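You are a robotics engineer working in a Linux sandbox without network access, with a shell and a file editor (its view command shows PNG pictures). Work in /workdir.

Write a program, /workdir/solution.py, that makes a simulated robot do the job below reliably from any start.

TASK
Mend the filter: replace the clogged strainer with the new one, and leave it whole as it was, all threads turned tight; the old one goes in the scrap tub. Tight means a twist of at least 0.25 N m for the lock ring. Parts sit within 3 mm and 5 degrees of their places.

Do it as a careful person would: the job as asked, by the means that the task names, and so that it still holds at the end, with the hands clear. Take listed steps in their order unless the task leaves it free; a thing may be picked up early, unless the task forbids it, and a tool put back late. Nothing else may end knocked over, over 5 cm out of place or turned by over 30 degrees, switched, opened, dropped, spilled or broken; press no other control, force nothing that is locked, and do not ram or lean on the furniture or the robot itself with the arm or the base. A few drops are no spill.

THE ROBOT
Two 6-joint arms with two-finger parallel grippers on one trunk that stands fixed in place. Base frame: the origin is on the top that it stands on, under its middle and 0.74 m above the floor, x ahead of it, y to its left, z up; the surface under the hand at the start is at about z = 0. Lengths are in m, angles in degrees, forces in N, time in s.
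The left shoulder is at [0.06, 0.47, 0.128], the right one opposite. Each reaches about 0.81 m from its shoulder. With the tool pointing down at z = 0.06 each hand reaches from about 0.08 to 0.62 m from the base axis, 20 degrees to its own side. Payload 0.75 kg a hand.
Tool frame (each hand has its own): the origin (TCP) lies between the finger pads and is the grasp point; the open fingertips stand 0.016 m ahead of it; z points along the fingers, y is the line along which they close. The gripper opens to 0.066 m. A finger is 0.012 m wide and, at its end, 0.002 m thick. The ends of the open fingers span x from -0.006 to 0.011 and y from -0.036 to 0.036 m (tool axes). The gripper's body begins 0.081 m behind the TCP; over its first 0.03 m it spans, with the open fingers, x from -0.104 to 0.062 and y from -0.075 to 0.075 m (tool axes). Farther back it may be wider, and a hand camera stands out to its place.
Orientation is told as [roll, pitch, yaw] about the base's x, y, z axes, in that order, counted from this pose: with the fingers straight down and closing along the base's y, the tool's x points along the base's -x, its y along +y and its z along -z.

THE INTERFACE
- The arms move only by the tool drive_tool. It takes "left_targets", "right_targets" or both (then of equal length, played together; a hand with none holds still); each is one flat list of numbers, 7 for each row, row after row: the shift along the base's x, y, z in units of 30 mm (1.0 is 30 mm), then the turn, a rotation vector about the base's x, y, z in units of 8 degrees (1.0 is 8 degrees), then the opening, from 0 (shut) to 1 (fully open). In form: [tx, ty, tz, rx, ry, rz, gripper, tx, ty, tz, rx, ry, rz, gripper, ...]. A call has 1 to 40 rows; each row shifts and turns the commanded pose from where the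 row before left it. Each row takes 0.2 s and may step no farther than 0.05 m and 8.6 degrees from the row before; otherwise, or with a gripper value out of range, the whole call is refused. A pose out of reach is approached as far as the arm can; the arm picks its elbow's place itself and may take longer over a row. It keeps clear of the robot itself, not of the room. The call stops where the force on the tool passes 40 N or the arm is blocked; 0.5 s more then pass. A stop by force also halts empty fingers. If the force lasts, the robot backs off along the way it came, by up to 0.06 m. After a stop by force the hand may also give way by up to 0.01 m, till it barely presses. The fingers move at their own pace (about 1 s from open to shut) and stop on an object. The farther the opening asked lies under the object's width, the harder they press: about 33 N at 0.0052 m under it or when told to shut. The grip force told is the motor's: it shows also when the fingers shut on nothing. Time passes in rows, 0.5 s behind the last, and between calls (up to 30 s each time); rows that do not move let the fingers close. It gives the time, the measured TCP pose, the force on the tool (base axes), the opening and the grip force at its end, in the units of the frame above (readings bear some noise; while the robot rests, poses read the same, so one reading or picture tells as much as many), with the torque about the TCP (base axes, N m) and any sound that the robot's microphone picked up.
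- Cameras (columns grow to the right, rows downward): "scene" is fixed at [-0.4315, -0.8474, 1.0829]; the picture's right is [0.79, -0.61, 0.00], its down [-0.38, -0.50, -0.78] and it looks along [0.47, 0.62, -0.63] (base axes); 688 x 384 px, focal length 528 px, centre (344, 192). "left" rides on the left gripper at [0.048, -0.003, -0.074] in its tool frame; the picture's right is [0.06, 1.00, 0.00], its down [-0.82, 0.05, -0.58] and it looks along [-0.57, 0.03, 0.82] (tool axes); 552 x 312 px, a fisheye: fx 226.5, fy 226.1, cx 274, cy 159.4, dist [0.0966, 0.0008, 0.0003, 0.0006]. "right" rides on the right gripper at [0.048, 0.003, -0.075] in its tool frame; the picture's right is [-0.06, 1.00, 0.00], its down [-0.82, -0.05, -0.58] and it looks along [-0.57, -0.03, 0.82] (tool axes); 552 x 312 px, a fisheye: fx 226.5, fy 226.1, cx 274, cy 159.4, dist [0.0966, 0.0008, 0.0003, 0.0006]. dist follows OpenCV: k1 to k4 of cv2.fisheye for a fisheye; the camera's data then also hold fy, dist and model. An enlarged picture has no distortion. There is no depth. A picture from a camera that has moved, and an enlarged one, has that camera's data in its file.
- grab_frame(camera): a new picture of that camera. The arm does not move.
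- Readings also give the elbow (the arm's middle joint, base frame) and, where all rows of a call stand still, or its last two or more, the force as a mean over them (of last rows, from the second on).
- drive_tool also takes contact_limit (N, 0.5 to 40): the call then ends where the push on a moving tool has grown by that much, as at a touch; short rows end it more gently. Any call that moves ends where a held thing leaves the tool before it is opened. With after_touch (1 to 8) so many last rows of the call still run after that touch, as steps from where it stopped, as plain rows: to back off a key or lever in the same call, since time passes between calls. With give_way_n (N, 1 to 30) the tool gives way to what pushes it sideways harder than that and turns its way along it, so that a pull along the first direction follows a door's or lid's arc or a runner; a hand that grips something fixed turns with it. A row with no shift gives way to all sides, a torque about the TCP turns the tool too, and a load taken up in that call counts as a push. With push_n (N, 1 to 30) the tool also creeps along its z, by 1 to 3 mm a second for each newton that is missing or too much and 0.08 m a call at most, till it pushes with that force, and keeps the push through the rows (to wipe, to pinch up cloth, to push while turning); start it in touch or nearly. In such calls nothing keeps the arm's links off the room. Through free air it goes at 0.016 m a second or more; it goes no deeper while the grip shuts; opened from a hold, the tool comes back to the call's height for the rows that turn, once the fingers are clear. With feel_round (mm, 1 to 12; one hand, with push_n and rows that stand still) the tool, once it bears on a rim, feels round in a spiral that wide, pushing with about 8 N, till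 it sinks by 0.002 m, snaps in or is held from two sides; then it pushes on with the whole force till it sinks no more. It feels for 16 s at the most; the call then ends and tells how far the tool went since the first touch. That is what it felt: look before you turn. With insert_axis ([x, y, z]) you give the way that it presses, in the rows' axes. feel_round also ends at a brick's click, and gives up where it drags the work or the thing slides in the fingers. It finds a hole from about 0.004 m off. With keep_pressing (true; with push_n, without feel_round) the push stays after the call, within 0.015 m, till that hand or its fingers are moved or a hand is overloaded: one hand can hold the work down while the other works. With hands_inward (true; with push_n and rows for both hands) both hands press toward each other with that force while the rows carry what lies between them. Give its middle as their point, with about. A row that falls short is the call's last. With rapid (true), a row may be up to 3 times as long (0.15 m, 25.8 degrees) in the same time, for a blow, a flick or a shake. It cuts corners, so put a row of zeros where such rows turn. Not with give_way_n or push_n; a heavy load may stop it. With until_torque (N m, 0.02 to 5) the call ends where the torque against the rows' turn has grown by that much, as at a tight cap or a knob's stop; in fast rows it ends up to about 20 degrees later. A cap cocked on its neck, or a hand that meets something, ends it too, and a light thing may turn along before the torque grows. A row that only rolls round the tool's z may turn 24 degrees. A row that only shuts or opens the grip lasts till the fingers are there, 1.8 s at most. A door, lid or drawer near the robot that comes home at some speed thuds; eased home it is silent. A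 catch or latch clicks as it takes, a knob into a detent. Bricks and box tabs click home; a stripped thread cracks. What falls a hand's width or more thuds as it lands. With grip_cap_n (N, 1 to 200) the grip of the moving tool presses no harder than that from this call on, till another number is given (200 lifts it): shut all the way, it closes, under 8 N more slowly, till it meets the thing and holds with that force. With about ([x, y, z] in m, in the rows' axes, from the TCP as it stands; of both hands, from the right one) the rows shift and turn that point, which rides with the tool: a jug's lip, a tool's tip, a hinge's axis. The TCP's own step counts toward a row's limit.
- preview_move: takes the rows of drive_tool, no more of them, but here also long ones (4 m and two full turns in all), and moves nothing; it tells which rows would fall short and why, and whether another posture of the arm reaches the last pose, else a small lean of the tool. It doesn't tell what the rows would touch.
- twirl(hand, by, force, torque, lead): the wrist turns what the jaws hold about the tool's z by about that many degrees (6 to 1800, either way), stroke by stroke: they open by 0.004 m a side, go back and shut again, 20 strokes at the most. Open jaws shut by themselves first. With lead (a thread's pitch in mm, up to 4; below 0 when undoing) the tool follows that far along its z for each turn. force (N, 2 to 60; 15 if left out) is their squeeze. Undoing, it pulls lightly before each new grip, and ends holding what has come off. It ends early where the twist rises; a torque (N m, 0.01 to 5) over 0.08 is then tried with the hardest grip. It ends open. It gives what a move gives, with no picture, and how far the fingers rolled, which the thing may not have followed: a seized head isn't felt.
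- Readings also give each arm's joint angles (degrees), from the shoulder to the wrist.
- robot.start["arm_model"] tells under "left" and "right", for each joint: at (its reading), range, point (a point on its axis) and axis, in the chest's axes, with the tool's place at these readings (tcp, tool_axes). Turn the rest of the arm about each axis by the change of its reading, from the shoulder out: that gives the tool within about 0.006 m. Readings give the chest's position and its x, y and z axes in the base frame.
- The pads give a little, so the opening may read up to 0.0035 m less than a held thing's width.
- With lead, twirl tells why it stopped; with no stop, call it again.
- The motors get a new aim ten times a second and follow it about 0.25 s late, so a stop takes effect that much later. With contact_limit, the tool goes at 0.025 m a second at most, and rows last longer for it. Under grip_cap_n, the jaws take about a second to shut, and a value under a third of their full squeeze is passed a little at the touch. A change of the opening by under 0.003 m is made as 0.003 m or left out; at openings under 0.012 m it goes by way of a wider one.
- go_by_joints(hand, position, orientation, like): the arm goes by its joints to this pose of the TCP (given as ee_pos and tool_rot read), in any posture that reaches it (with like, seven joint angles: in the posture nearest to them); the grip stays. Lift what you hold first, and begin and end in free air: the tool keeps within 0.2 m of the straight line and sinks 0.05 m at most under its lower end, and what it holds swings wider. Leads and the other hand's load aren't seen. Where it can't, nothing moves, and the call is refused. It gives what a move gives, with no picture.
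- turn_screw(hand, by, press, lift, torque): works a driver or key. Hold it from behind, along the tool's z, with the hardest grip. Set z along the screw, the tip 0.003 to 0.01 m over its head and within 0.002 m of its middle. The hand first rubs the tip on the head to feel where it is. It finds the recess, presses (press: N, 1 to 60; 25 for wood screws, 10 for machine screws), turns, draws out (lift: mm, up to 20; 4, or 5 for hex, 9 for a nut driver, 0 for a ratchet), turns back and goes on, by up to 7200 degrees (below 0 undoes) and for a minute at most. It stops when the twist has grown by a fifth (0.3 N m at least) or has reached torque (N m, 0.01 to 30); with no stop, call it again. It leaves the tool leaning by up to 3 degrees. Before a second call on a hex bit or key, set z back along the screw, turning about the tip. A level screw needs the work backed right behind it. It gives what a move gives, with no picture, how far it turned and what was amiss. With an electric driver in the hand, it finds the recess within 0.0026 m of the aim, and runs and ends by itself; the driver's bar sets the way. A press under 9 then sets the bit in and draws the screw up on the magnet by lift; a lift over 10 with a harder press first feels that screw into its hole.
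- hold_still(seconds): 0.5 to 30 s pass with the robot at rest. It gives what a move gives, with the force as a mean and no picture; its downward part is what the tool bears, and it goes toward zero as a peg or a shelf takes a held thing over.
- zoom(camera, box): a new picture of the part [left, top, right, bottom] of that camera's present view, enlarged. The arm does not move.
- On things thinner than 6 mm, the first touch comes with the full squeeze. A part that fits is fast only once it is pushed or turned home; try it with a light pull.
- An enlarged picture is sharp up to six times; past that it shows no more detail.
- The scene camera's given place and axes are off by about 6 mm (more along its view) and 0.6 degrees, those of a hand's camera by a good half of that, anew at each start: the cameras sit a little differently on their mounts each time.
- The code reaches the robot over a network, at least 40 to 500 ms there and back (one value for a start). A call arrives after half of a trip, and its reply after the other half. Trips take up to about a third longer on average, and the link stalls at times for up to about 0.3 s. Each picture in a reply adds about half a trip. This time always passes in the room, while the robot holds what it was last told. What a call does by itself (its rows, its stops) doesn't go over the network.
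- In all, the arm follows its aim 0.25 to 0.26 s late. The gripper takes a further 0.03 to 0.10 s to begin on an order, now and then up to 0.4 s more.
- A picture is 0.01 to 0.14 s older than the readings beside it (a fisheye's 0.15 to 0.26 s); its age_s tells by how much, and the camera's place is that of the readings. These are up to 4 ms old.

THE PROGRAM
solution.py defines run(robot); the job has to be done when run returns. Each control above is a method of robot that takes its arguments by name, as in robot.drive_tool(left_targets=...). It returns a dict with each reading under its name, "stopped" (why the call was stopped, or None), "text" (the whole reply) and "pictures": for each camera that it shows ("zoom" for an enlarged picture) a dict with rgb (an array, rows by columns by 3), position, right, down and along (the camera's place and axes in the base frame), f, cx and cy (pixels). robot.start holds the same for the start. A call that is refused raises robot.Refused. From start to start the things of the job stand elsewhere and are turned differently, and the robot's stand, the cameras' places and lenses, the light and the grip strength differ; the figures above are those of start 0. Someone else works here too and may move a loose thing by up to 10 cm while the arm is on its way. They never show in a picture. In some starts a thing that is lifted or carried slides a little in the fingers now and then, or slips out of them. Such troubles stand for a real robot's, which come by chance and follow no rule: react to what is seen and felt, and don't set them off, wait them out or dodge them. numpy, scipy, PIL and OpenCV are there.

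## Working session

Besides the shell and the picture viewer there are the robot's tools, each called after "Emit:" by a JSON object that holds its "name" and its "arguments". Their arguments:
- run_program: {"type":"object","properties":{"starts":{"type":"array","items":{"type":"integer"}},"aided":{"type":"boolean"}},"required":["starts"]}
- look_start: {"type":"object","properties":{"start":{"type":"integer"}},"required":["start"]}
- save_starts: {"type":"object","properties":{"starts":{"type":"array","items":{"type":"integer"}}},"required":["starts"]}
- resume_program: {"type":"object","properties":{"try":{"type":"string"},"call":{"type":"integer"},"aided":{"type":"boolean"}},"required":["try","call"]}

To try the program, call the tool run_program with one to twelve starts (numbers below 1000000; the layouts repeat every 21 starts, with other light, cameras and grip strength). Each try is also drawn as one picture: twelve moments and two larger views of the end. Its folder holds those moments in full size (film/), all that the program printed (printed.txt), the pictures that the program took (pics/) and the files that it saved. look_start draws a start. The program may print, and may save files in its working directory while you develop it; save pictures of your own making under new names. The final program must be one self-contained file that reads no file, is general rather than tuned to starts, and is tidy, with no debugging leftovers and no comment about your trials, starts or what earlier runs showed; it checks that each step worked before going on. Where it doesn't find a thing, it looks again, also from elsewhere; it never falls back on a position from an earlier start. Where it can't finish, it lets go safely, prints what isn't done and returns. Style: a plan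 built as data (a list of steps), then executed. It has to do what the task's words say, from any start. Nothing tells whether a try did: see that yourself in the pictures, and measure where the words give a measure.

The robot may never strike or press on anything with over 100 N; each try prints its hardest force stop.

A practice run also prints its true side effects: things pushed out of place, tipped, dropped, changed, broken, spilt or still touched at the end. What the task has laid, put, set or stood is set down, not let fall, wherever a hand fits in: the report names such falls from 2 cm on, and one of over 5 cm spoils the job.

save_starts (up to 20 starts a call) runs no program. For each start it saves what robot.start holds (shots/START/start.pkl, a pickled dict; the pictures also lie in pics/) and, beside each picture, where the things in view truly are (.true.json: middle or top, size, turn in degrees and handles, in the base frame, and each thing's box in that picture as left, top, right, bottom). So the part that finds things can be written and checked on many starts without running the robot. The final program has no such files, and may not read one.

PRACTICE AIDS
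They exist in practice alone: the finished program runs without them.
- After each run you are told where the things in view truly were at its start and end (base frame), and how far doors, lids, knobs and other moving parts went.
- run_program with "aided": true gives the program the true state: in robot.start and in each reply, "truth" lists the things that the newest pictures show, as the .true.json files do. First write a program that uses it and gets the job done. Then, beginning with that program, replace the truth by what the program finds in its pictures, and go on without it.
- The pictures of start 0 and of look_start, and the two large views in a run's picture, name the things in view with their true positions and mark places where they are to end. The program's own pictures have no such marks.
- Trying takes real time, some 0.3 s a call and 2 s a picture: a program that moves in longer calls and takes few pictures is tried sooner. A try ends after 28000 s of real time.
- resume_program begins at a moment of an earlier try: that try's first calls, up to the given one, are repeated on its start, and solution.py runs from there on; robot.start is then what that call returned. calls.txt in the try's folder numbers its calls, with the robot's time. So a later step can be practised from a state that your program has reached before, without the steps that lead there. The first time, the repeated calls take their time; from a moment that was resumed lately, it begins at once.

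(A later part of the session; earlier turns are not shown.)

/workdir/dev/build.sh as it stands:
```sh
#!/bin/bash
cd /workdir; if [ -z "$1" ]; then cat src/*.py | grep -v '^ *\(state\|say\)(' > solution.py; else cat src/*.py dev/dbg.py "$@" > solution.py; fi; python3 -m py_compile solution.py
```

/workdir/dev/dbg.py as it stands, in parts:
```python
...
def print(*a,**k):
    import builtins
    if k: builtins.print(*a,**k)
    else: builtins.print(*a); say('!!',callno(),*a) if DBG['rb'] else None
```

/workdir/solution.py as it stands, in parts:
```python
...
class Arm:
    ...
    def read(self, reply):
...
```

```bash
cd /workdir && sed -n 1,330p src/6job.py
```

```text
# ------------------------------------------------------------------------------------- the job

STANDOFF, HOVER, PLAY = 55 * MM, 12 * MM, 18 * MM
FIRST_LIFT, FIRST_TWIST = 30 * MM, 15 * DEG
TOO_HEAVY = 7.5  # N: more than the lid weighs, less than the whole filter
SPINS = [frame(turn=UP * angle * DEG) for angle in range(0, 360, 15)]
IN_HAND, SLID = doubt(2, 0.4, 2, 1, 3), doubt(3, 0.3, 5, 0.7, 6)
SETTLED = doubt(1.5, 1.5, 3, 1.5, 1.5)
LID_HEIGHT = 116.2 * MM
RING_NEARLY_TIGHT, RING_FREE, RING_HANGING = 103.4 * MM, 110.8 * MM, -14.1 * MM
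RISE_PER_RADIAN = 3 * MM / (2 * np.pi)
RING_WIDTH = 58.7 * MM
# Twists in N m, beyond what it takes to run the ring along its thread.
SEATED, TIGHT, FIRM, BINDING = 0.1, 0.28, 0.36, 0.45
STROKES = 24
TRIES = 5

# How a part is held: its width there, the height at which the pads lie, the squeeze in N, and
# how far over its seat it is let go.
Grip = namedtuple("Grip", "width height force release")
# Where a part goes: the holder, the part's possible poses in the holder's frame, how far it
# must rise to come free, and by how much its middle may be off.
Seat = namedtuple("Seat", "holder poses depth slack")


def flat(span, height=0.0):
    return [frame(UP * height, UP * angle * DEG) for angle in range(0, span, 6)]


def on_side(span, height, dip=0.0):
    return [pose @ frame(turn=(0, 90 * DEG + dip, 0)) for pose in flat(span, height)]


def furnish(cell):
    """Tell the cell what things there are, how they fit together and how to search for them."""
    standing, loose = doubt(25, 25), doubt(0.8, 0.8, 1, 0.7, 0.7)
    cell.add("trunk", [TRUNK])
    cell.add("canister", [CANISTER], search=Search(
        [[(KNOB, LID_HEIGHT, ["red"])], [(CANISTER, 0, ["black", "hole"])]], [np.eye(4)], standing, proof=LIKELY))
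    cell.add("valves", [VALVES], "canister")
    cell.add("board", [PLATE], search=Search(
        [[(PLATE, 0, ["slate", "black", "bore", "hole"])]], flat(90), doubt(25, 25, 0, 0, 0, 6), 4))
    cell.add("wide socket", [WIDE_SOCKET], "board", (60, 60, 0))
    cell.add("narrow socket", [NARROW_SOCKET], "board", (60, -60, 0))
    cell.add("stub", [STUB], "board", (-55, 55, 0))
    cell.add("tub", [TUB_FLOOR, *TUB_WALLS], search=Search(
        [[(TUB_MOUTH, 0, ["yellow"])]], flat(180), doubt(25, 25, 0, 0, 0, 6)))
    strainer_rests = [frame(UP * 6 * MM)] + on_side(180, 19 * MM)
    cell.add("new strainer", [NEW_STRAINER], search=Search(
        [[(NEW_STRAINER, 0, ["white", "mesh", "grey"])]], strainer_rests, doubt(25, 25, 4)))
    cell.add("old strainer", [OLD_STRAINER], "canister", (0, 0, 12), loose, Search(
        [[(OLD_STRAINER, 0, ["dirt"])]], strainer_rests, doubt(25, 25, 4)))
    cell.add("sheath", [SHEATH], "canister", (0, 0, 40), loose, Search(
        [[(SHEATH, 0, ["black", "hole"])]], on_side(360, 15 * MM, -4 * DEG), standing))
    cell.add("lid", [LID], "canister", (0, 0, 116.2), doubt(0.2, 0.2, 0.2), Search(
        [[(KNOB, 0, ["red"]), (LID, 0, ["blue", "grey", "mesh", "bore"]), (ROD, 0, ["grey", "mesh", "white"])]],
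        on_side(360, 32 * MM), standing))
    cell.add("ring", [RING], "lid", (0, 0, -14.4), doubt(0.2, 0.2, 0.5))
    cell.add("magnet", [KNOB, ROD], "lid", spread=doubt(0, 0, 0.3))
    cell.unseen = {cell.things["trunk"], cell.things["valves"]}


def grasp_pose(height, lean):
    """The tool in a part's frame, its pads at this height of the part's axis."""
    return tool_pose(UP * height, 0.0, lean * DEG) @ frame(-PAD)


def backed(tool, way=STANDOFF):
    return tool @ frame(-UP * way)


def end_for_end(part):
    return frame(UP * part.box[:, 2].max(), (0, np.pi, 0))


GRIPS = {
    "lid": Grip(42.4 * MM, 49 * MM, 25, -1.5 * MM),
    "sheath": Grip(24 * MM, 107 * MM, 20, 0.5 * MM),
    "old strainer": Grip(36.7 * MM, 115 * MM, 20, 2 * MM),
    "new strainer": Grip(36.7 * MM, 115 * MM, 20, 2 * MM),
}
BENEATH = {"lid": "sheath", "sheath": "old strainer"}
PARKING = {"lid": "narrow socket", "sheath": "wide socket", "old strainer": "tub", "new strainer": "board"}
LEANS = {25: 0.0, 35: 0.3, 15: 0.3, 5: 1.0, 75: 1.0, 85: 1.2, 65: 1.5, 50: 2.0}  # with their costs
TUB_POSES = [frame(UP * 23 * MM, UP * angle) @ frame(turn=(0, 90 * DEG, 0)) @ frame(-UP * 66 * MM)
             for angle in (0, np.pi)]
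BOARD_POSES = [frame((x * MM, y * MM, 9 * MM)) for x, y in product((-65, -10), (-65, -10))]
SEATS = {
    ("lid", "canister"): Seat("canister", [frame(UP * LID_HEIGHT)], 100 * MM, 3 * MM),
    ("sheath", "canister"): Seat("canister", [frame(UP * 40 * MM)], 92 * MM, 3 * MM),
    ("old strainer", "canister"): Seat("canister", [frame(UP * 12 * MM)], 104 * MM, 3 * MM),
    ("new strainer", "canister"): Seat("canister", [frame(UP * 12 * MM)], 104 * MM, 3 * MM),
    ("lid", "narrow socket"): Seat("narrow socket", [frame(UP * 75.2 * MM)], 45 * MM, 10 * MM),
    ("sheath", "wide socket"): Seat("wide socket", [frame(UP * 9 * MM)], 45 * MM, 10 * MM),
    ("old strainer", "tub"): Seat("tub", TUB_POSES, 110 * MM, 50 * MM),
    ("new strainer", "board"): Seat("board", BOARD_POSES, 20 * MM, 15 * MM),
}


class Job:
    """The actions that the plan is made of; each one looks before it acts and checks afterwards."""

    def __init__(self, robot):
        self.cell = Cell(robot)
        furnish(self.cell)
        self.belief, self.things = self.cell.belief, self.cell.things
        self.left, self.right = self.cell.arms.values()
        self.canister, self.lid, self.ring = (self.things[name] for name in ("canister", "lid", "ring"))
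        self.ways_out, self.running_torques = {}, [0.12]

    # Knowing where things are

    def calibrate(self, side):
        """Learn from the picture of its own fingers how a hand's camera sits."""
        arm = self.cell.arms[side]
        for place in LOOKOUTS[side]:
            self.cell.travel(arm, lookout(*place))
            if self.cell.match(arm, self.cell.picture(arm), arm.fingers, PLAIN, 8) > PLAIN:
                return
        raise Trouble(f"the {side} camera does not show its own fingers")

    def survey(self, side, *names):
        """Find the things that stand free, where they were or else anywhere."""
        arm = self.cell.arms[side]
        for thing in map(self.things.get, names):
            if thing.parent is None:
                self.cell.travel(arm, lookout(*LOOKOUTS[side][0]))
                proof = self.cell.searches[thing].proof
                if thing in self.cell.missing or not self.cell.look(arm, thing, good=proof):
                    self.cell.find(arm, thing)
        self.withdraw(side)

    def fence_leaflet(self):
        """Keep the hands out of the room behind the tub, where the leaflet stands."""
        self.cell.unseen.add(self.cell.add("leaflet", [LEAFLET_ROOM], place=self.things["tub"].point() / MM))

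    def expect(self, arm, thing):
        """Look at a thing close by, and at what it stands on; a part that is gone from there is lost."""
        ground = thing.lineage()[-1]
        heads = dict.fromkeys([ground, thing])
        if self.cell.look(arm, *heads, around=[thing]):
            return
        for head in heads:
            self.belief.loosen(head.name, SHIFTED)
        if self.cell.look(arm, *heads, good=(LIKELY + SURE) / 2, around=[thing]):
            return
        if thing is not ground:
            self.cell.missing.add(thing)
            if not self.cell.look(arm, ground, good=(LIKELY + SURE) / 2):
                self.cell.missing.discard(thing)
        raise Trouble(f"the {thing.name} is not where it was")

    def seat_in(self, part, seat, pose):
        spread = SETTLED if upright(pose) else LYING / 2
        part.put(pose, spread, self.things[seat.holder], part.box[:, 2].mean())
        if part is self.lid:
            height = RING_FREE - LID_HEIGHT if seat.holder == "canister" else RING_HANGING
            self.ring.put(frame(UP * height), doubt(0.5, 0.5, 2), part)

    def sits(self, part, seat):
        middle, holder = part.box.mean(0), self.things[seat.holder]
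        misses = [carry(part.pose(), middle) - carry(holder.pose() @ pose, middle) for pose in seat.poses]
        return not isinstance(part.parent, Arm) and length(np.array(misses)).min() < seat.slack

    def retrace(self, part):
        """Look for a lost part: in its seats first, then everywhere."""
        for (name, holder), seat in SEATS.items():
            if name == part.name and holder != "board":
                arm = self.right if "socket" in holder else self.left
                self.cell.travel(arm, lookout(*LOOKOUTS[arm.side][0]))
                self.seat_in(part, seat, seat.poses[0])
                self.cell.missing.discard(part)
                if self.cell.look(arm, part, good=SURE):
                    return
                self.cell.missing.add(part)
        if part is self.lid:
            self.ring.put(frame(), doubt(1, 1, 16, 4, 4), part, 19 * MM)
        self.cell.find(self.left if part.name == "old strainer" else self.right, part)

    # Choosing how to hold

    def station(self, arm, grasp, poses, depth, opening, part, holder=None):
        """The cost and the pose of the handiest way round to have a held part at one of the poses."""
        options = []
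        for pose, spin in product(poses, SPINS):
            tool = pose @ spin @ grasp
            stops = [backed(tool), tool, moved(tool, UP * depth)]
            options.append((arm.awkwardness(*stops), pose @ spin, stops))
        hand, load = hand_cloud(opening), carry(inverse(part.pose()), self.cell.outlines(part))
        own = self.cell.family(part)
        fitting = self.cell.family(holder) if holder is self.canister else holder.lineage() if holder else []
        around_hand, around_load = self.cell.obstacles(arm, own), self.cell.obstacles(arm, own + fitting)
        best = np.inf, None
        for cost, pose, (off, on, up) in sorted(options, key=lambda option: option[0]):
            if cost >= best[0]:
                break
            hands = np.vstack([carry(tool, hand) for tool in (off, backed(on, STANDOFF / 2), on, up)])
            gaps = clearances(hands, around_hand)
            if holder:
                loads = np.vstack([carry(pose, load) + UP * rise for rise in (2 * MM, depth / 2, depth)])
                gaps = np.r_[gaps, clearances(loads, around_load)[1:]]
            cost += (((ROOM - gaps) / (10 * MM)) ** 2).sum() if gaps.min() > 0.5 * MM else np.inf
            best = min(best, (cost, pose), key=lambda option: option[0])
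        return best

    def seat_station(self, arm, grasp, part, seat):
        holder = self.things[seat.holder]
        poses = [holder.pose() @ pose for pose in seat.poses]
        return self.station(arm, grasp, poses, seat.depth + HOVER, GRIPS[part.name].width + PLAY, part, holder)

    def depth_of(self, part):
        """How far a part must rise from where it is to be free."""
        seat = part.parent and SEATS[part.name, part.parent.name]
        return seat.depth + HOVER if seat else 50 * MM

    def choose_grasp(self, arm, part, seat):
        """The tool in the part's frame that suits best both where the part is and where it goes.

        A strainer may be taken by either end; the second pose is that in the part's frame once
        the held end counts as its top.
        """
        grip, best = GRIPS[part.name], (np.inf, None, None)
        ends = [np.eye(4)] + [end_for_end(part)] * ("strainer" in part.name and not upright(part.pose()))
        for lean, cost in LEANS.items():
            grasp = grasp_pose(grip.height, lean)
            if cost < best[0]:
                cost += self.seat_station(arm, grasp, part, seat)[0]
            for end in ends if cost < best[0] else ():
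                more, pose = self.station(arm, grasp, [part.pose() @ end], self.depth_of(part),
                                          grip.width + PLAY, part)
                if cost + more < best[0]:
                    best = cost + more, inverse(part.pose()) @ pose @ grasp, grasp
        return best[1:] if best[0] < np.inf else None

    # Taking hold

    def reach(self, arm, thing, grasp, opening):
        """Bring the open fingers round a thing, to a pose in its frame."""
        def tool_at(way):
            tool = backed(thing.pose() @ grasp, way)
            return arm.eased_into_reach(tool) if way else tool

        self.cell.travel(arm, tool_at(STANDOFF))
        arm.set_fingers(opening)
        for _ in range(3):
            self.expect(arm, thing)
            if length(gap(arm.pose(), tool_at(STANDOFF))[:3]) < 5 * MM:
                break
            self.cell.travel(arm, tool_at(STANDOFF), speed=0.015)
        self.ways_out[arm] = arm.pose()
        for way in (25 * MM, 0.0):
            arm.go(tool_at(way), speed=0.015)
            self.expect(arm, thing)
            arm.settle(tool_at(way), PAD)
        state(arm, "reached", tool_at(0))

    def grips(self, arm, width):
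        return -4 * MM < arm.opening - width < 2.5 * MM

    def clasp(self, arm, width, force):
        if arm.set_fingers(0.0, grip_cap_n=force):
            arm.set_fingers(0.0)
        if not self.grips(arm, width):
            raise Trouble(f"the {arm.side} fingers did not close on a width of {width / MM:.0f} mm")

    def leave(self, arm):
        """Go back out the way the hand came in."""
        if arm in self.ways_out:
            arm.go(self.ways_out[arm], speed=0.015, free=not self.cell.family(arm))
            del self.ways_out[arm]

    def let_go(self, arm, opening):
        arm.set_fingers(opening)
        self.ways_out[arm] = arm.eased_into_reach(backed(arm.pose()))
        self.leave(arm)

    def take(self, arm, part, seat):
        """Pick a part up and lift it clear."""
        grip, depth, origin = GRIPS[part.name], self.depth_of(part), part.parent
        grasp = self.choose_grasp(arm, part, seat)
        if not grasp:
            raise Trouble(f"no way to hold the {part.name}")
        in_part, in_turned_part = grasp
        self.reach(arm, part, in_part, grip.width + PLAY)
        self.clasp(arm, grip.width, grip.force)
        held = inverse(arm.pose()) @ part.pose() @ in_part @ inverse(in_turned_part)
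        pinch, axis = carry(held, UP * grip.height), held[:3, 2]
        held = moved(held, pinch * (0, -1, 0), swing(axis, unit(axis * (1, 0, 1))), about=pinch)
        part.put(held, IN_HAND, arm, grip.height)
        if part is self.lid:
            self.ring.put(frame(UP * RING_HANGING), doubt(0.3, 0.3, 1), part)
        self.ways_out[arm] = moved(arm.pose(), UP * depth)
        if origin is self.canister and part.name in BENEATH:
            self.draw_out(arm, part, self.things[BENEATH[part.name]])
        self.leave(arm)

    def draw_out(self, arm, part, beneath):
        """Lift a part out of the canister alone, rubbing off what clings to it; failing that, put it back.

        The lid turns anticlockwise as it rises, since a ring rubbed the other way catches its thread.
        """
        start = arm.pose()
        raised = moved(start, UP * FIRST_LIFT, UP * FIRST_TWIST * (part is self.lid), part.point())
        rubbing = [moved(raised, 3 * MM * level(turn * 120 * DEG), UP * (-1) ** turn * 10 * DEG, part.point())
                   for turn in range(6)]
        for way in [[]] + [rubbing] * 5:
            arm.go(*way, raised, speed=0.008, free=False)
            state(arm, "lifted", raised)
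            if part is self.lid and self.ring_holds_on(arm, start):
                break
            if not self.clings(beneath, arm, start):
                arm.go(self.ways_out[arm], speed=0.012)
                if not self.clings(beneath, arm, start):
                    return
        arm.go(start, moved(start, -UP * 15 * MM), start, speed=0.008, free=False)
        seat = SEATS[part.name, "canister"]
        self.seat_in(part, seat, seat.poses[0])
        self.let_go(arm, GRIPS[part.name].width + PLAY)
        raise Trouble(f"the {part.name} does not come out alone")

    def ring_holds_on(self, arm, start):
        """Whether the canister has come up with the lid, or the magnet alone while the ring stayed down."""
        left_behind = RING_FREE - LID_HEIGHT - RING_HANGING - gap(start, arm.pose())[2]
        return -arm.force[2] > TOO_HEAVY or self.cell.seems_raised(arm, self.ring, left_behind)

    def clings(self, thing, arm, start):
        """Whether a thing in the canister has risen along with the hand."""
        self.belief.loosen("canister", SHIFTED / 3)
```

```bash
cd /workdir && sed -n 331,640p src/6job.py
```

```text
        return thing.parent is self.canister and self.cell.seems_raised(
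            self.cell.other(arm), thing, gap(start, arm.pose())[2])

    # Setting down

    def watch(self, arm, part, holder, slide):
        """Measure a held part and what it goes into; whether both show.

        Over the canister, which the part often hides, the other hand's camera helps from the side.
        """
        if not self.grips(arm, GRIPS[part.name].width):
            raise Trouble(f"the {part.name} has left the fingers")
        heads, seen = (part, holder.lineage()[-1]), []
        self.belief.loosen(part.name, slide)
        self.cell.unsettle(heads[1])
        for viewer in [arm] + [self.cell.other(arm)] * (holder is self.canister):
            view = self.cell.picture(viewer, self.cell.outlines(part, holder))
            seen.append([self.cell.match(viewer, view, self.cell.family(head), LIKELY, 6) > LIKELY
                         for head in heads])
        return np.any(seen, axis=0).all()

    def set_down(self, arm, part, seat):
        holder, grip = self.things[seat.holder], GRIPS[part.name]
        pose = self.seat_station(arm, inverse(part.pose()) @ arm.pose(), part, seat)[1]
        if pose is None:
            raise Trouble(f"no way to bring the {part.name} to the {holder.name}")
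        seated = inverse(holder.pose()) @ pose
        foot = UP * carry(inverse(part.pose()), self.cell.outlines(part))[:, 2].min()

        def tool_at(rise):
            return moved(holder.pose() @ seated, UP * rise) @ inverse(part.pose()) @ arm.pose()

        def miss(rise):
            return carry(part.pose(), foot) - carry(holder.pose() @ seated, foot) - UP * rise

        def correct(rise, tries):
            arm.settle(tool_at(rise), carry(inverse(arm.pose()) @ part.pose(), foot), tries)

        self.cell.travel(arm, tool_at(seat.depth + HOVER + 5 * MM))
        rise = seat.depth + 6 * MM
        for slide in (SLID, SLID / 3, SLID / 3, SLID / 3, SLID / 3):
            if not self.watch(arm, part, holder, slide):
                raise Trouble(f"the {part.name} is not seen over the {holder.name}")
            state(arm, f"hover {(miss(rise) / MM).round(1)}"); relative(part, holder)
            if length(miss(rise) * (1, 1, 0.5)) < 2 * MM:
                break
            if length(miss(rise)) > 5 * MM:
                arm.go(tool_at(rise), speed=0.01)
            correct(rise, 2)
        self.ways_out[arm] = moved(arm.pose(), UP * 6 * MM)
        for rise in (seat.depth - 7 * MM, 45 * MM, 15 * MM, grip.release):
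            if rise < seat.depth - 6 * MM:
                arm.go(tool_at(rise), speed=0.01)
                self.watch(arm, part, holder, SLID / 4)
                state(arm, f"rise {rise / MM:.0f} {(miss(rise) / MM).round(1)}"); relative(part, holder)
                if length(miss(rise)[:2]) > 2.5 * MM or miss(rise)[2] > 4 * MM:
                    correct(rise, 2)
                if miss(rise)[2] > 5 * MM:
                    raise Trouble(f"the {part.name} does not go down into the {holder.name}")
        correct(grip.release, 2)
        state(arm, f"release {(miss(0) / MM).round(1)}")
        self.seat_in(part, seat, seated)
        self.let_go(arm, grip.width + PLAY)

    def bring(self, arm, part, seat):
        """Bring a part to a seat and see that it sits there."""
        if part.parent is not arm:
            self.take(arm, part, seat)
        self.set_down(arm, part, seat)
        if not upright(arm.pose()):
            self.cell.travel(arm, lookout(*LOOKOUTS[arm.side][0]))
        self.expect(arm, part)
        if not self.sits(part, seat):
            raise Trouble(f"the {part.name} does not sit right in the {seat.holder}")

    def move(self, side, name, holder):
        """Move a part; one that has strayed out of the hand's reach, the other hand puts in the canister."""
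        arm, part, seat = self.cell.arms[side], self.things[name], SEATS[name, holder]
        helper, strayed = self.cell.other(arm), part.parent is None and not self.sits(part, seat)
        if part.parent is helper or strayed and not self.choose_grasp(arm, part, seat):
            self.withdraw(side)
            self.bring(helper, part, SEATS[name, "canister"])
            self.withdraw(helper.side)
        if not self.sits(part, seat):
            self.bring(arm, part, seat)

    def stand_up(self, side, name):
        """Stand a lying strainer on the board, where it can be taken from above."""
        arm, part, seat = self.cell.arms[side], self.things[name], SEATS[name, "board"]
        lying = part.parent is None and not upright(part.pose())
        if part.parent is arm or lying and self.choose_grasp(arm, part, seat):
            self.bring(arm, part, seat)

    def withdraw(self, side):
        self.cell.travel(self.cell.arms[side], lookout(*RESTS[side]))

    # The lock ring

    def ring_height(self):
        return (inverse(self.canister.pose()) @ self.ring.pose())[2, 3]

    def over_ring(self, facing):
        return tool_pose(self.canister.point(self.ring_height() + 12 * MM), facing) @ frame(-PAD)

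    def set_hands(self):
        """One hand holds the canister, the other straddles the ring; returns its span of facings."""
        grasp = grasp_pose(83 * MM, 85) @ frame(UP * 2 * MM)
        pose = self.station(self.right, grasp, [self.canister.pose()], 0.0, FULL_OPENING, self.canister)[1]
        if pose is None:
            raise Trouble("no room to hold the canister")
        self.reach(self.right, self.canister, inverse(self.canister.pose()) @ pose @ grasp, FULL_OPENING)
        self.clasp(self.right, 57.6 * MM, 200)
        low = heading(-self.right.pose()[:3, 2]) + 48 * DEG
        high = min(low + 140 * DEG, self.left.bearing(self.canister.point()) + 155 * DEG)
        self.reach(self.left, self.canister, inverse(self.canister.pose()) @ self.over_ring(low), FULL_OPENING)
        return low, high

    def clear_hands(self):
        self.let_go(self.left, FULL_OPENING)
        self.let_go(self.right, FULL_OPENING)

    def grip_ring(self, facing):
        self.left.set_fingers(FULL_OPENING)
        self.left.go(self.over_ring(facing))
        self.belief.loosen("ring", doubt(0, 0, 1))
        self.expect(self.left, self.canister)
        self.left.settle(self.over_ring(facing), PAD, tries=2)
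        self.clasp(self.left, RING_WIDTH, 200)
        state(self.left, f"gripped, ring {self.ring_height() / MM:.1f}", self.over_ring(facing))

    def turn_ring(self, angle, draw, speed, **options):
        """Turn the gripped ring along its thread, the hand's aim `draw` higher.

        Returns the stop, if any, and by how much more than the thread's lead the ring has risen.
        """
        arm, gripped, holding = self.left, self.left.pose(), self.right.pose()
        drawn = moved(gripped, UP * draw)
        goal = moved(drawn, UP * RISE_PER_RADIAN * angle, -drawn[:3, 2] * angle, carry(drawn, PAD))
        stop = arm.drive(arm.route([drawn, goal], speed), free=False, **options)
        way = gap(gripped, arm.pose()) - gap(holding, self.right.pose())
        state(arm, f"turned {way[5] / DEG:.1f} rose {way[2] / MM:.1f} twist {self.twist():.2f} R {self.right.torque[2]}", goal)
        self.ring.nudge(min(RISE_PER_RADIAN * way[5], RING_FREE - self.ring_height()))
        if not self.grips(arm, RING_WIDTH):
            raise Trouble("the lock ring has left the fingers")
        return stop, way[2] - RISE_PER_RADIAN * way[5]

    def twist(self):
        return abs(self.left.torque[2]) - np.median(self.running_torques)

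    def undo_ring(self):
        """Break the ring loose in short turns, then run it up till a light pull lifts it off its thread."""
        if self.lid.parent is not self.canister:
            return
        (low, high), loose = self.set_hands(), False
        for _ in range(STROKES):
            self.grip_ring(low)
            if self.ring_height() > RING_FREE - 2.5 * MM:
                if self.turn_ring(high - low, 8 * MM, 0.025, until_torque=BINDING)[1] > 3.5 * MM:
                    self.ring.nudge(RING_FREE - self.ring_height())
                    self.clear_hands()
                    return
            elif loose:
                self.left.check(self.turn_ring(high - low, 1 * MM, 0.03)[0])
                self.running_torques.append(abs(self.left.torque[2]))
            else:
                self.turn_ring(12 * DEG, 0.0, 0.008)
                loose = self.twist() < SEATED
        raise Trouble("the lock ring does not come undone")

    def seat_ring(self, span):
        """Turn the gripped ring on in steps, small ones once it resists; returns the greatest twist.

        Fingers that slip roll off the ring, so only a few small steps are made in one grip.
        """
        twists = [0.0]
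        while span > 0 and twists[-1] < FIRM and sum(twist > SEATED for twist in twists) < 7:
            step = 2.2 * DEG if max(twists[-3:]) > SEATED else 6 * DEG
            self.turn_ring(-step, 0.0, 0.015)
            twists.append(self.twist())
            span -= step
        return max(twists)

    def tighten_ring(self):
        """Run the ring down its thread and draw it tight; a ring that binds higher up is backed off."""
        (low, high), twists, stops = self.set_hands(), [], [None]
        for _ in range(STROKES):
            self.grip_ring(high)
            owed = (self.ring_height() - RING_NEARLY_TIGHT) / RISE_PER_RADIAN
            if twists or owed < 45 * DEG:
                twists.append(self.seat_ring(high - low))
                if twists[-1] > FIRM or sum(twist > TIGHT for twist in twists) > 2:
                    self.clear_hands()
                    return
            else:
                stops.append(self.turn_ring(-min(owed, high - low), -1 * MM, 0.025, until_torque=BINDING)[0])
                if all(stops[-2:]):
                    self.grip_ring(low)
                    self.turn_ring(high - low, 3 * MM, 0.025, until_torque=BINDING)
        raise Trouble("the lock ring does not get tight")

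    def inspect(self):
        """See that the filter stands whole, with the ring run right down."""
        self.cell.travel(self.left, lookout(*LOOKOUTS["left"][0]))
        self.belief.loosen("ring", doubt(0, 0, 1))
        self.expect(self.left, self.canister)
        say("ring height", self.ring_height() / MM)
        if self.ring_height() > RING_NEARLY_TIGHT + 2 * MM:
            raise Trouble("the lock ring stands too high")

    # When something went wrong

    def free(self, side):
        """Bring a hand out of the work; it keeps a part that it still holds."""
        arm = self.cell.arms[side]
        arm.call("hold_still", seconds=1)
        for part in self.cell.family(arm)[:1]:
            if not self.grips(arm, GRIPS[part.name].width):
                self.cell.missing.add(part)
        if not self.cell.family(arm):
            arm.set_fingers(max(arm.opening + PLAY, 45 * MM))
        self.leave(arm)
        self.withdraw(side)

    def park(self, side):
        """Set down what a hand still holds: at its parking place, or else straight below."""
        arm = self.cell.arms[side]
        for part in self.cell.family(arm)[:1]:
            try:
                self.set_down(arm, part, SEATS[part.name, PARKING[part.name]])
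            except Trouble:
                lowered = moved(arm.pose(), -UP * self.cell.outlines(part)[:, 2].min())
                arm.drive(arm.route([lowered], 0.005), free=False, contact_limit=6)
                part.put(part.pose(), SETTLED)
                self.let_go(arm, FULL_OPENING)
            self.withdraw(side)

    def recover(self):
        """Clear the hands and see anew where everything is."""
        self.free("left")
        self.free("right")
        self.cell.mistrust()
        self.survey("left", "canister", *["tub"] * (len(self.cell.family(self.things["tub"])) == 1))
        self.survey("right", "board")
        for name in GRIPS:
            part = self.things[name]
            if part in self.cell.missing and part.parent:
                self.retrace(part)
                self.withdraw("left")
            elif not part.parent:
                self.survey("left" if name == "old strainer" else "right", name)


Step = namedtuple("Step", "title actions")

PLAN = [
    Step("find the things", [
        (Job.calibrate, "right"), (Job.survey, "right", "board", "new strainer"),
        (Job.calibrate, "left"), (Job.survey, "left", "canister", "tub"), (Job.fence_leaflet,)]),
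    Step("undo the ring and take off the lid with the magnet", [
        (Job.undo_ring,), (Job.withdraw, "left"), (Job.stand_up, "right", "new strainer"),
        (Job.move, "right", "lid", "narrow socket")]),
    Step("take out the sheath", [(Job.move, "right", "sheath", "wide socket")]),
    Step("lay the clogged strainer in the tub", [
        (Job.move, "left", "old strainer", "tub"), (Job.withdraw, "left")]),
    Step("put the new strainer in", [
        (Job.stand_up, "right", "new strainer"), (Job.move, "right", "new strainer", "canister")]),
    Step("put the sheath back", [(Job.move, "right", "sheath", "canister")]),
    Step("put the lid back with the magnet", [(Job.move, "right", "lid", "canister")]),
    Step("tighten the ring", [(Job.tighten_ring,), (Job.withdraw, "left"), (Job.withdraw, "right"),
                              (Job.inspect,)]),
    Step("clear the hands", [(Job.withdraw, "left"), (Job.withdraw, "right")]),
]
RETREAT = [Step(f"{verb} the {side} hand", [(action, side)])
           for verb, action in (("withdraw", Job.free), ("empty", Job.park)) for side in ("left", "right")]


def attempt(job, step, tries=TRIES):
    """Whether the step worked, at once or after clearing the hands and looking again."""
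    for tried in range(tries):
        try:
            if tried:
                job.recover()
            for action, *arguments in step.actions:
                action(job, *arguments)
            return True
        except (Trouble, job.cell.robot.Refused, np.linalg.LinAlgError) as trouble:
            print(f"Trying to {step.title}: {trouble}")
    return False


def run(robot):
    job = Job(robot)
    for index, step in enumerate(PLAN):
        if not attempt(job, step):
            for way_out in RETREAT:
                attempt(job, way_out, 1)
            print("Not done:", "; ".join(step.title for step in PLAN[index:]))
            return
    print("The filter is mended.")
```

```bash
cd /workdir && dev/build.sh && python3 - <<'E'
import ast,re,collections
src=open('solution.py').read()
t=ast.parse(src)
defs=[]
for n in ast.walk(t):
    if isinstance(n,(ast.FunctionDef,ast.ClassDef)): defs.append(n.name)
    if isinstance(n,ast.Name) and isinstance(n.ctx,ast.Store): defs.append(n.id)
    if isinstance(n,ast.Attribute) and isinstance(n.ctx,ast.Store): defs.append(n.attr)
    if isinstance(n,ast.arg): defs.append(n.arg)
used=collections.Counter()
for n in ast.walk(t):
    if isinstance(n,ast.Name) and isinstance(n.ctx,ast.Load): used[n.id]+=1
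    if isinstance(n,ast.Attribute) and isinstance(n.ctx,ast.Load): used[n.attr]+=1
print('unused',sorted({d for d in defs if not used[d]}))
# per-function unused locals
for f in ast.walk(t):
    if isinstance(f,ast.FunctionDef):
        st={n.id for n in ast.walk(f) if isinstance(n,ast.Name) and isinstance(n.ctx,ast.Store)}|{a.arg for a in f.args.args}
        ld={n.id for n in ast.walk(f) if isinstance(n,ast.Name) and isinstance(n.ctx,ast.Load)}
        u=st-ld-{'_'}
        if u: print(f.name,u)
L=src.split('\n')
print(len(L),collections.Counter(min(len(l),125)//5*5 for l in L if len(l)>95))
for i,l in enumerate(L):
    if len(l)>110: print(i+1,len(l))
print([ (i+1,l) for i,l in enumerate(L) if re.search(r'say\(|state\(|relative\(|print\(',l)])
print([f.name for f in ast.walk(t) if isinstance(f,ast.FunctionDef) and not ast.get_docstring(f) and len(f.body)>3])
E
cat dev/cfg.sh; cat dev/lg.sh; wc -l dev/dbg.py dev/full.py; tail -5 src/1geo.py | cat -A | tail -3
```

```text
unused ['_', '__init__']
edges {'eye'}
depth_of {'self'}
grips {'self'}
1753 Counter({95: 69, 100: 34, 105: 33, 110: 11})
711 113
834 112
1032 112
1172 114
1189 112
1342 111
1571 111
[(194, '        with np.errstate(all="ignore"):'), (239, '        with np.errstate(all="ignore"):'), (1740, '            print(f"Trying to {step.title}: {trouble}")'), (1750, '            print("Not done:", "; ".join(step.title for step in PLAN[index:]))'), (1752, '    print("The filter is mended.")')]
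['inverse', '__init__', '__init__', 'hit', '__init__', '__init__', 'rays', '__init__', 'refine', '__init__', 'read', 'pose', '__init__', 'add', '__init__', 'set_down', 'grip_ring']
#!/bin/bash
# cfg.sh "python statements" : build the debug runner with these settings
cd /workdir; python3 - "$1" <<'P'
import sys
open('w/run.py','w').write(open('dev/full.py').read().replace('#CFG',sys.argv[1]))
P
dev/build.sh w/run.py
#!/bin/bash
# lg.sh RUN START [width]  : compact log
grep -v "trial\|CKPT\|est-true\|truth\|None \[.hardest\|None \[.stops" /workdir/runs/$(printf %03d $1)_start$2/out.txt | grep -v "^  fit.* \(0\.[5-9][0-9]\|1.00\)  \[\| 0.00 FAIL" | sed 's/ T \[.*\] o/ o/; s/  */ /g; s/; the commanded.*//' | cut -c1-${3:-150}
  89 dev/dbg.py
  55 dev/full.py
 144 total
        self.mean = self.mean + gain @ (mean - self.mean[slots])$
        self.cov = self.cov - gain @ (old - cov) @ gain.T$
        self.cov = (self.cov + self.cov.T) / 2$
```

```bash
cd /workdir && cat dev/dbg.py dev/full.py; df -h /workdir | tail -1; du -sh runs
```

```text
# ---- development aids
import pickle, time, json, traceback
np.set_printoptions(precision=4, suppress=True, linewidth=170)
def say(*a):
    with open('out.txt','a') as f: print(*a,file=f)
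class Log:
    def __init__(s,robot):
        s.r=robot; s.start=robot.start; s.Refused=robot.Refused; s.log=[('start',{},s.strip(robot.start))]; s.truth={}; s.npic=0; s.take(robot.start)
    def take(s,r):
        for t in r.get('truth') or []:
            if 'centre' in t: s.truth[t['name']]=t
    def strip(s,r):
        d={k:v for k,v in r.items() if k!='pictures'}
        d['pictures']={c:{k:v for k,v in p.items() if k!='rgb'} for c,p in r.get('pictures',{}).items()}
        return d
    def __getattr__(s,n):
        f=getattr(s.r,n)
        def g(**kw):
            r=f(**kw); s.npic+=n in('zoom','grab_frame'); s.log.append((n,kw,s.strip(r))); s.take(r); s.last=r
            extra=[l for l in r['text'].split('\n') if not l.strip().startswith(('stops so far','stopped in','left_','right_','time_s','chest','head','left joints','right joints'))]
            extra=[l for l in extra if 'so far' not in l]
            extra=[l for l in extra if 'every row' not in l]
            if n not in('zoom','grab_frame') and (r.get('stopped') or extra): say('   #',callno(),n,r.get('stopped'),extra)
            return r
        return g
    def save(s):
        pickle.dump(s.log,open('log.pkl','wb')); pickle.dump(DBG['servo'],open('servo.pkl','wb'))
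def callno(): return (len(DBG['rb'].log)-1+DBG.get('base',0)) if DBG['rb'] else 0
def draw(view,o):
    im=view.rgb[:,:,::-1].copy()
    if len(o.pixels):
        off,cl=o.matches(3)
        for p,a,b in zip(o.pixels,off,cl): cv2.circle(im,tuple(np.round(p*16).astype(int)),16,(0,255,0) if abs(a)<1.5 and b>.2 else (255,0,255),-1,cv2.LINE_AA,4)
    return im
_fit=fit; DBG={'n':0,'save':True,'rb':None,'servo':[],'ims':[]}
def fit(belief,view,arm,things,others,good,tries):
    t=time.time(); rel=lambda: inverse(arm.pose())@things[0].pose(); a=rel()
    if DBG['save'] and DBG.get('rec') and good<1:
        with open(f"rec{DBG['n']+1:03d}.pkl",'wb') as f: Pk(f).dump((DBG['rb'].npic,belief,arm,things,others,good,tries,dict(DBG['rb'].truth)))
    m=_fit(belief,view,arm,things,others,good,tries); d=gap(a,rel()); DBG['n']+=1
    say(f"  fit{DBG['n']} c{callno()}",arm.side[0].upper(),getattr(things[0],'name','finger'),f'{m:.2f}','' if m>good else 'trial' if good>1 else 'FAIL',(d[:3]*1e3).round(1),(d[3:5]/DEG).round(1),f'{time.time()-t:.1f}s')
    if good<1:
        im=draw(view,Outline(view,arm.camera(),things,others,belief.mean)); cv2.putText(im,f"{DBG['n']} {getattr(things[0],'name','finger')} {m:.2f}",(5,540),0,0.8,(255,255,255),2)
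        if DBG['save']: cv2.imwrite(f"fit{DBG['n']:03d}.jpg",im,[1,85])
        else: DBG['ims'].append(im)
    return m
def state(arm,tag,goal=None):
    P=arm.pose(); e='' if goal is None else f"miss {(gap(goal,P)[:3]*1e3).round(1)} {(gap(goal,P)[3:]/DEG).round(1)}"
    say(f"[{callno()}] {tag} {arm.side} p",(P[:3,3]*1e3).round(1),e,'F',arm.force.round(1),'T',arm.torque.round(2),'o',round(arm.opening*1e3,1))
def tr(rb,*names):
    say('   truth',' | '.join(f"{n} {(np.array(t['centre'])*1e3).round().astype(int)} y{t['yaw']:.0f} t{t['tilt']}" for n,t in rb.truth.items() if any(k in n for k in names)))
class Pk(pickle.Pickler):
    def persistent_id(s,o):
        if isinstance(o,Log): return ('robot',)
        if isinstance(o,np.ndarray) and o.ndim==3 and o.size>100000: return ('robot',)
        if isinstance(o,type) and globals().get(o.__name__) is o: return ('g',o.__name__)
        if isinstance(o,(Lathe,Block)):
            for k,v in globals().items():
                if v is o: return ('g',k)
        return None
def ckpt(C,name=''):
    n=callno()
    with open(f'ck{n}.pkl','wb') as f: Pk(f).dump((C,DBG['rb'].truth))
    say('CKPT',name,'call',n)
def restore(rb,run,n,start='*'):
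    import glob
    class U(pickle.Unpickler):
        def persistent_load(s,p): return rb if p[0]=='robot' else globals()[p[1]]
    C,t=U(open(glob.glob(f'/workdir/runs/{run:03d}_start{start}/ck{n}.pkl')[0],'rb')).load(); DBG['base']=n; rb.truth={**t,**rb.truth}
    return C
_call=Arm.call
def _c(self,control,**kw):
    r=_call(self,control,**kw)
    DBG['servo'].append(dict(n=callno(),side=self.side,aim=self.aim.copy(),angles=self.angles.copy(),F=self.force.copy(),T=self.torque.copy(),stopped=r,opening=self.opening))
    return r
Arm.call=_c

TRUE={'lid':('filter lid',19.5),'sheath':('magnet sheath',55),'old strainer':('clogged strainer',60),'new strainer':('strainer',60),'canister':('filter canister',58),'board':('service board',27),'tub':('scrap tub',25)}
def relative(part,holder):
    T=DBG['rb'].truth; head=holder.lineage()[-1]
    if TRUE[part.name][0] in T and TRUE[head.name][0] in T:
        a,b=(np.array(T[TRUE[t.name][0]]['centre']) for t in(part,head)); e=part.point(TRUE[part.name][1]*MM)-head.point(TRUE[head.name][1]*MM)
        say('      est-true',((e-(a-b))/MM).round(1),'tilt',T[TRUE[part.name][0]]['tilt'],round(float(np.degrees(np.arccos(part.pose()[2,2]))),1))
def print(*a,**k):
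    import builtins
    if k: builtins.print(*a,**k)
    else: builtins.print(*a); say('!!',callno(),*a) if DBG['rb'] else None
RESUME=None   # (run, call, start)
STOP=99
TRIES=5
DROP={}   # part -> share of the carrying path at which the fingers open
JUST=False
MOVE={}
DBG['rec']=True
#CFG
_follow=Arm.follow
def _drop(self,part):
    say('DROP',part.name,(part.point()*1e3).round()); self.set_fingers(self.opening+0.012); self.set_fingers(0.0); self.call('hold_still',seconds=3); DBG['rb'].grab_frame(camera='scene')
    say('   landed',' | '.join(f"{n} {(np.array(t['centre'])*1e3).round().astype(int)} y{t['yaw']:.0f} t{t['tilt']}" for n,t in DBG['rb'].truth.items() if n not in('leaflet','plug')))
    raise Trouble('dropped on purpose')
def _f(self,path):
    J=DBG.get('J'); held=J.cell.family(self)[:1] if J else []
    if held and 0<DROP.get(held[0].name,0)<=1 and len(path)>8:
        share=DROP.pop(held[0].name); _follow(self,path[:max(1,int(share*len(path)))]); _drop(self,held[0])
    return _follow(self,path)
Arm.follow=_f
_leave=Job.leave
def _l(self,arm):
    held=self.cell.family(arm)[:1]
    if held and DROP.get(held[0].name,0)>1 and arm in self.ways_out and self.ways_out[arm][2,3]-arm.pose()[2,3]>0.03:
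        arm.go(moved(arm.pose(),UP*MM*DROP.pop(held[0].name),(0.1,0.05,0)),speed=0.015,free=False); _drop(arm,held[0])
    _leave(self,arm)
Job.leave=_l
def _shift(t):
    t=t.lineage()[-1]
    if t.name in MOVE: t.base=moved(t.base,np.r_[MOVE.pop(t.name),0]*MM); say('SHIFTED BELIEF',t.name)
_reach=Job.reach; _set=Job.set_down
def _rr(self,arm,thing,*a): _shift(thing); return _reach(self,arm,thing,*a)
def _ss(self,arm,part,seat): _shift(self.things[seat.holder]); return _set(self,arm,part,seat)
Job.reach=_rr; Job.set_down=_ss
_recover=Job.recover
def _r(self):
    ckpt((self,DBG['step'],'recover'),'recover'); _recover(self); tr(DBG['rb'],'lid','ring','sheath','strainer','canister')
Job.recover=_r
def run(robot):
    rb=Log(robot); DBG['rb']=rb
    try:
        if RESUME:
            J,first,*again=restore(rb,*RESUME); C=Cell.__new__(Cell); C.belief,C.things,C.searches,C.missing=Belief(),{},{},set(); furnish(C)
            for t,q in C.searches.items(): J.cell.searches[J.things[t.name]]=q
            for n,t in C.things.items():
                if n in J.things: J.things[n].solids,J.things[n].box,J.things[n].cloud=t.solids,t.box,t.cloud
            if again: PLAN[first]=Step(PLAN[first].title,[(lambda j,once=[1]: once and once.pop() and _recover(j),)]+PLAN[first].actions)
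        else: J,first=Job(rb),0
        DBG['J']=J
        for i,step in list(enumerate(PLAN))[first:STOP]:
            say('==',i,step.title,'call',callno()); ckpt((J,i)); DBG['step']=i
            ok=attempt(J,step); tr(rb,'canister','lid','ring','magnet','strainer')
            if not ok: print('GAVE UP',i); break
        else: print('DONE'); ckpt((J,STOP))
    except Exception: say(traceback.format_exc()); print('CRASH')
    finally: rb.save()
/dev/vda        252G  6.1G   76G   8% /
4.6G	runs
```

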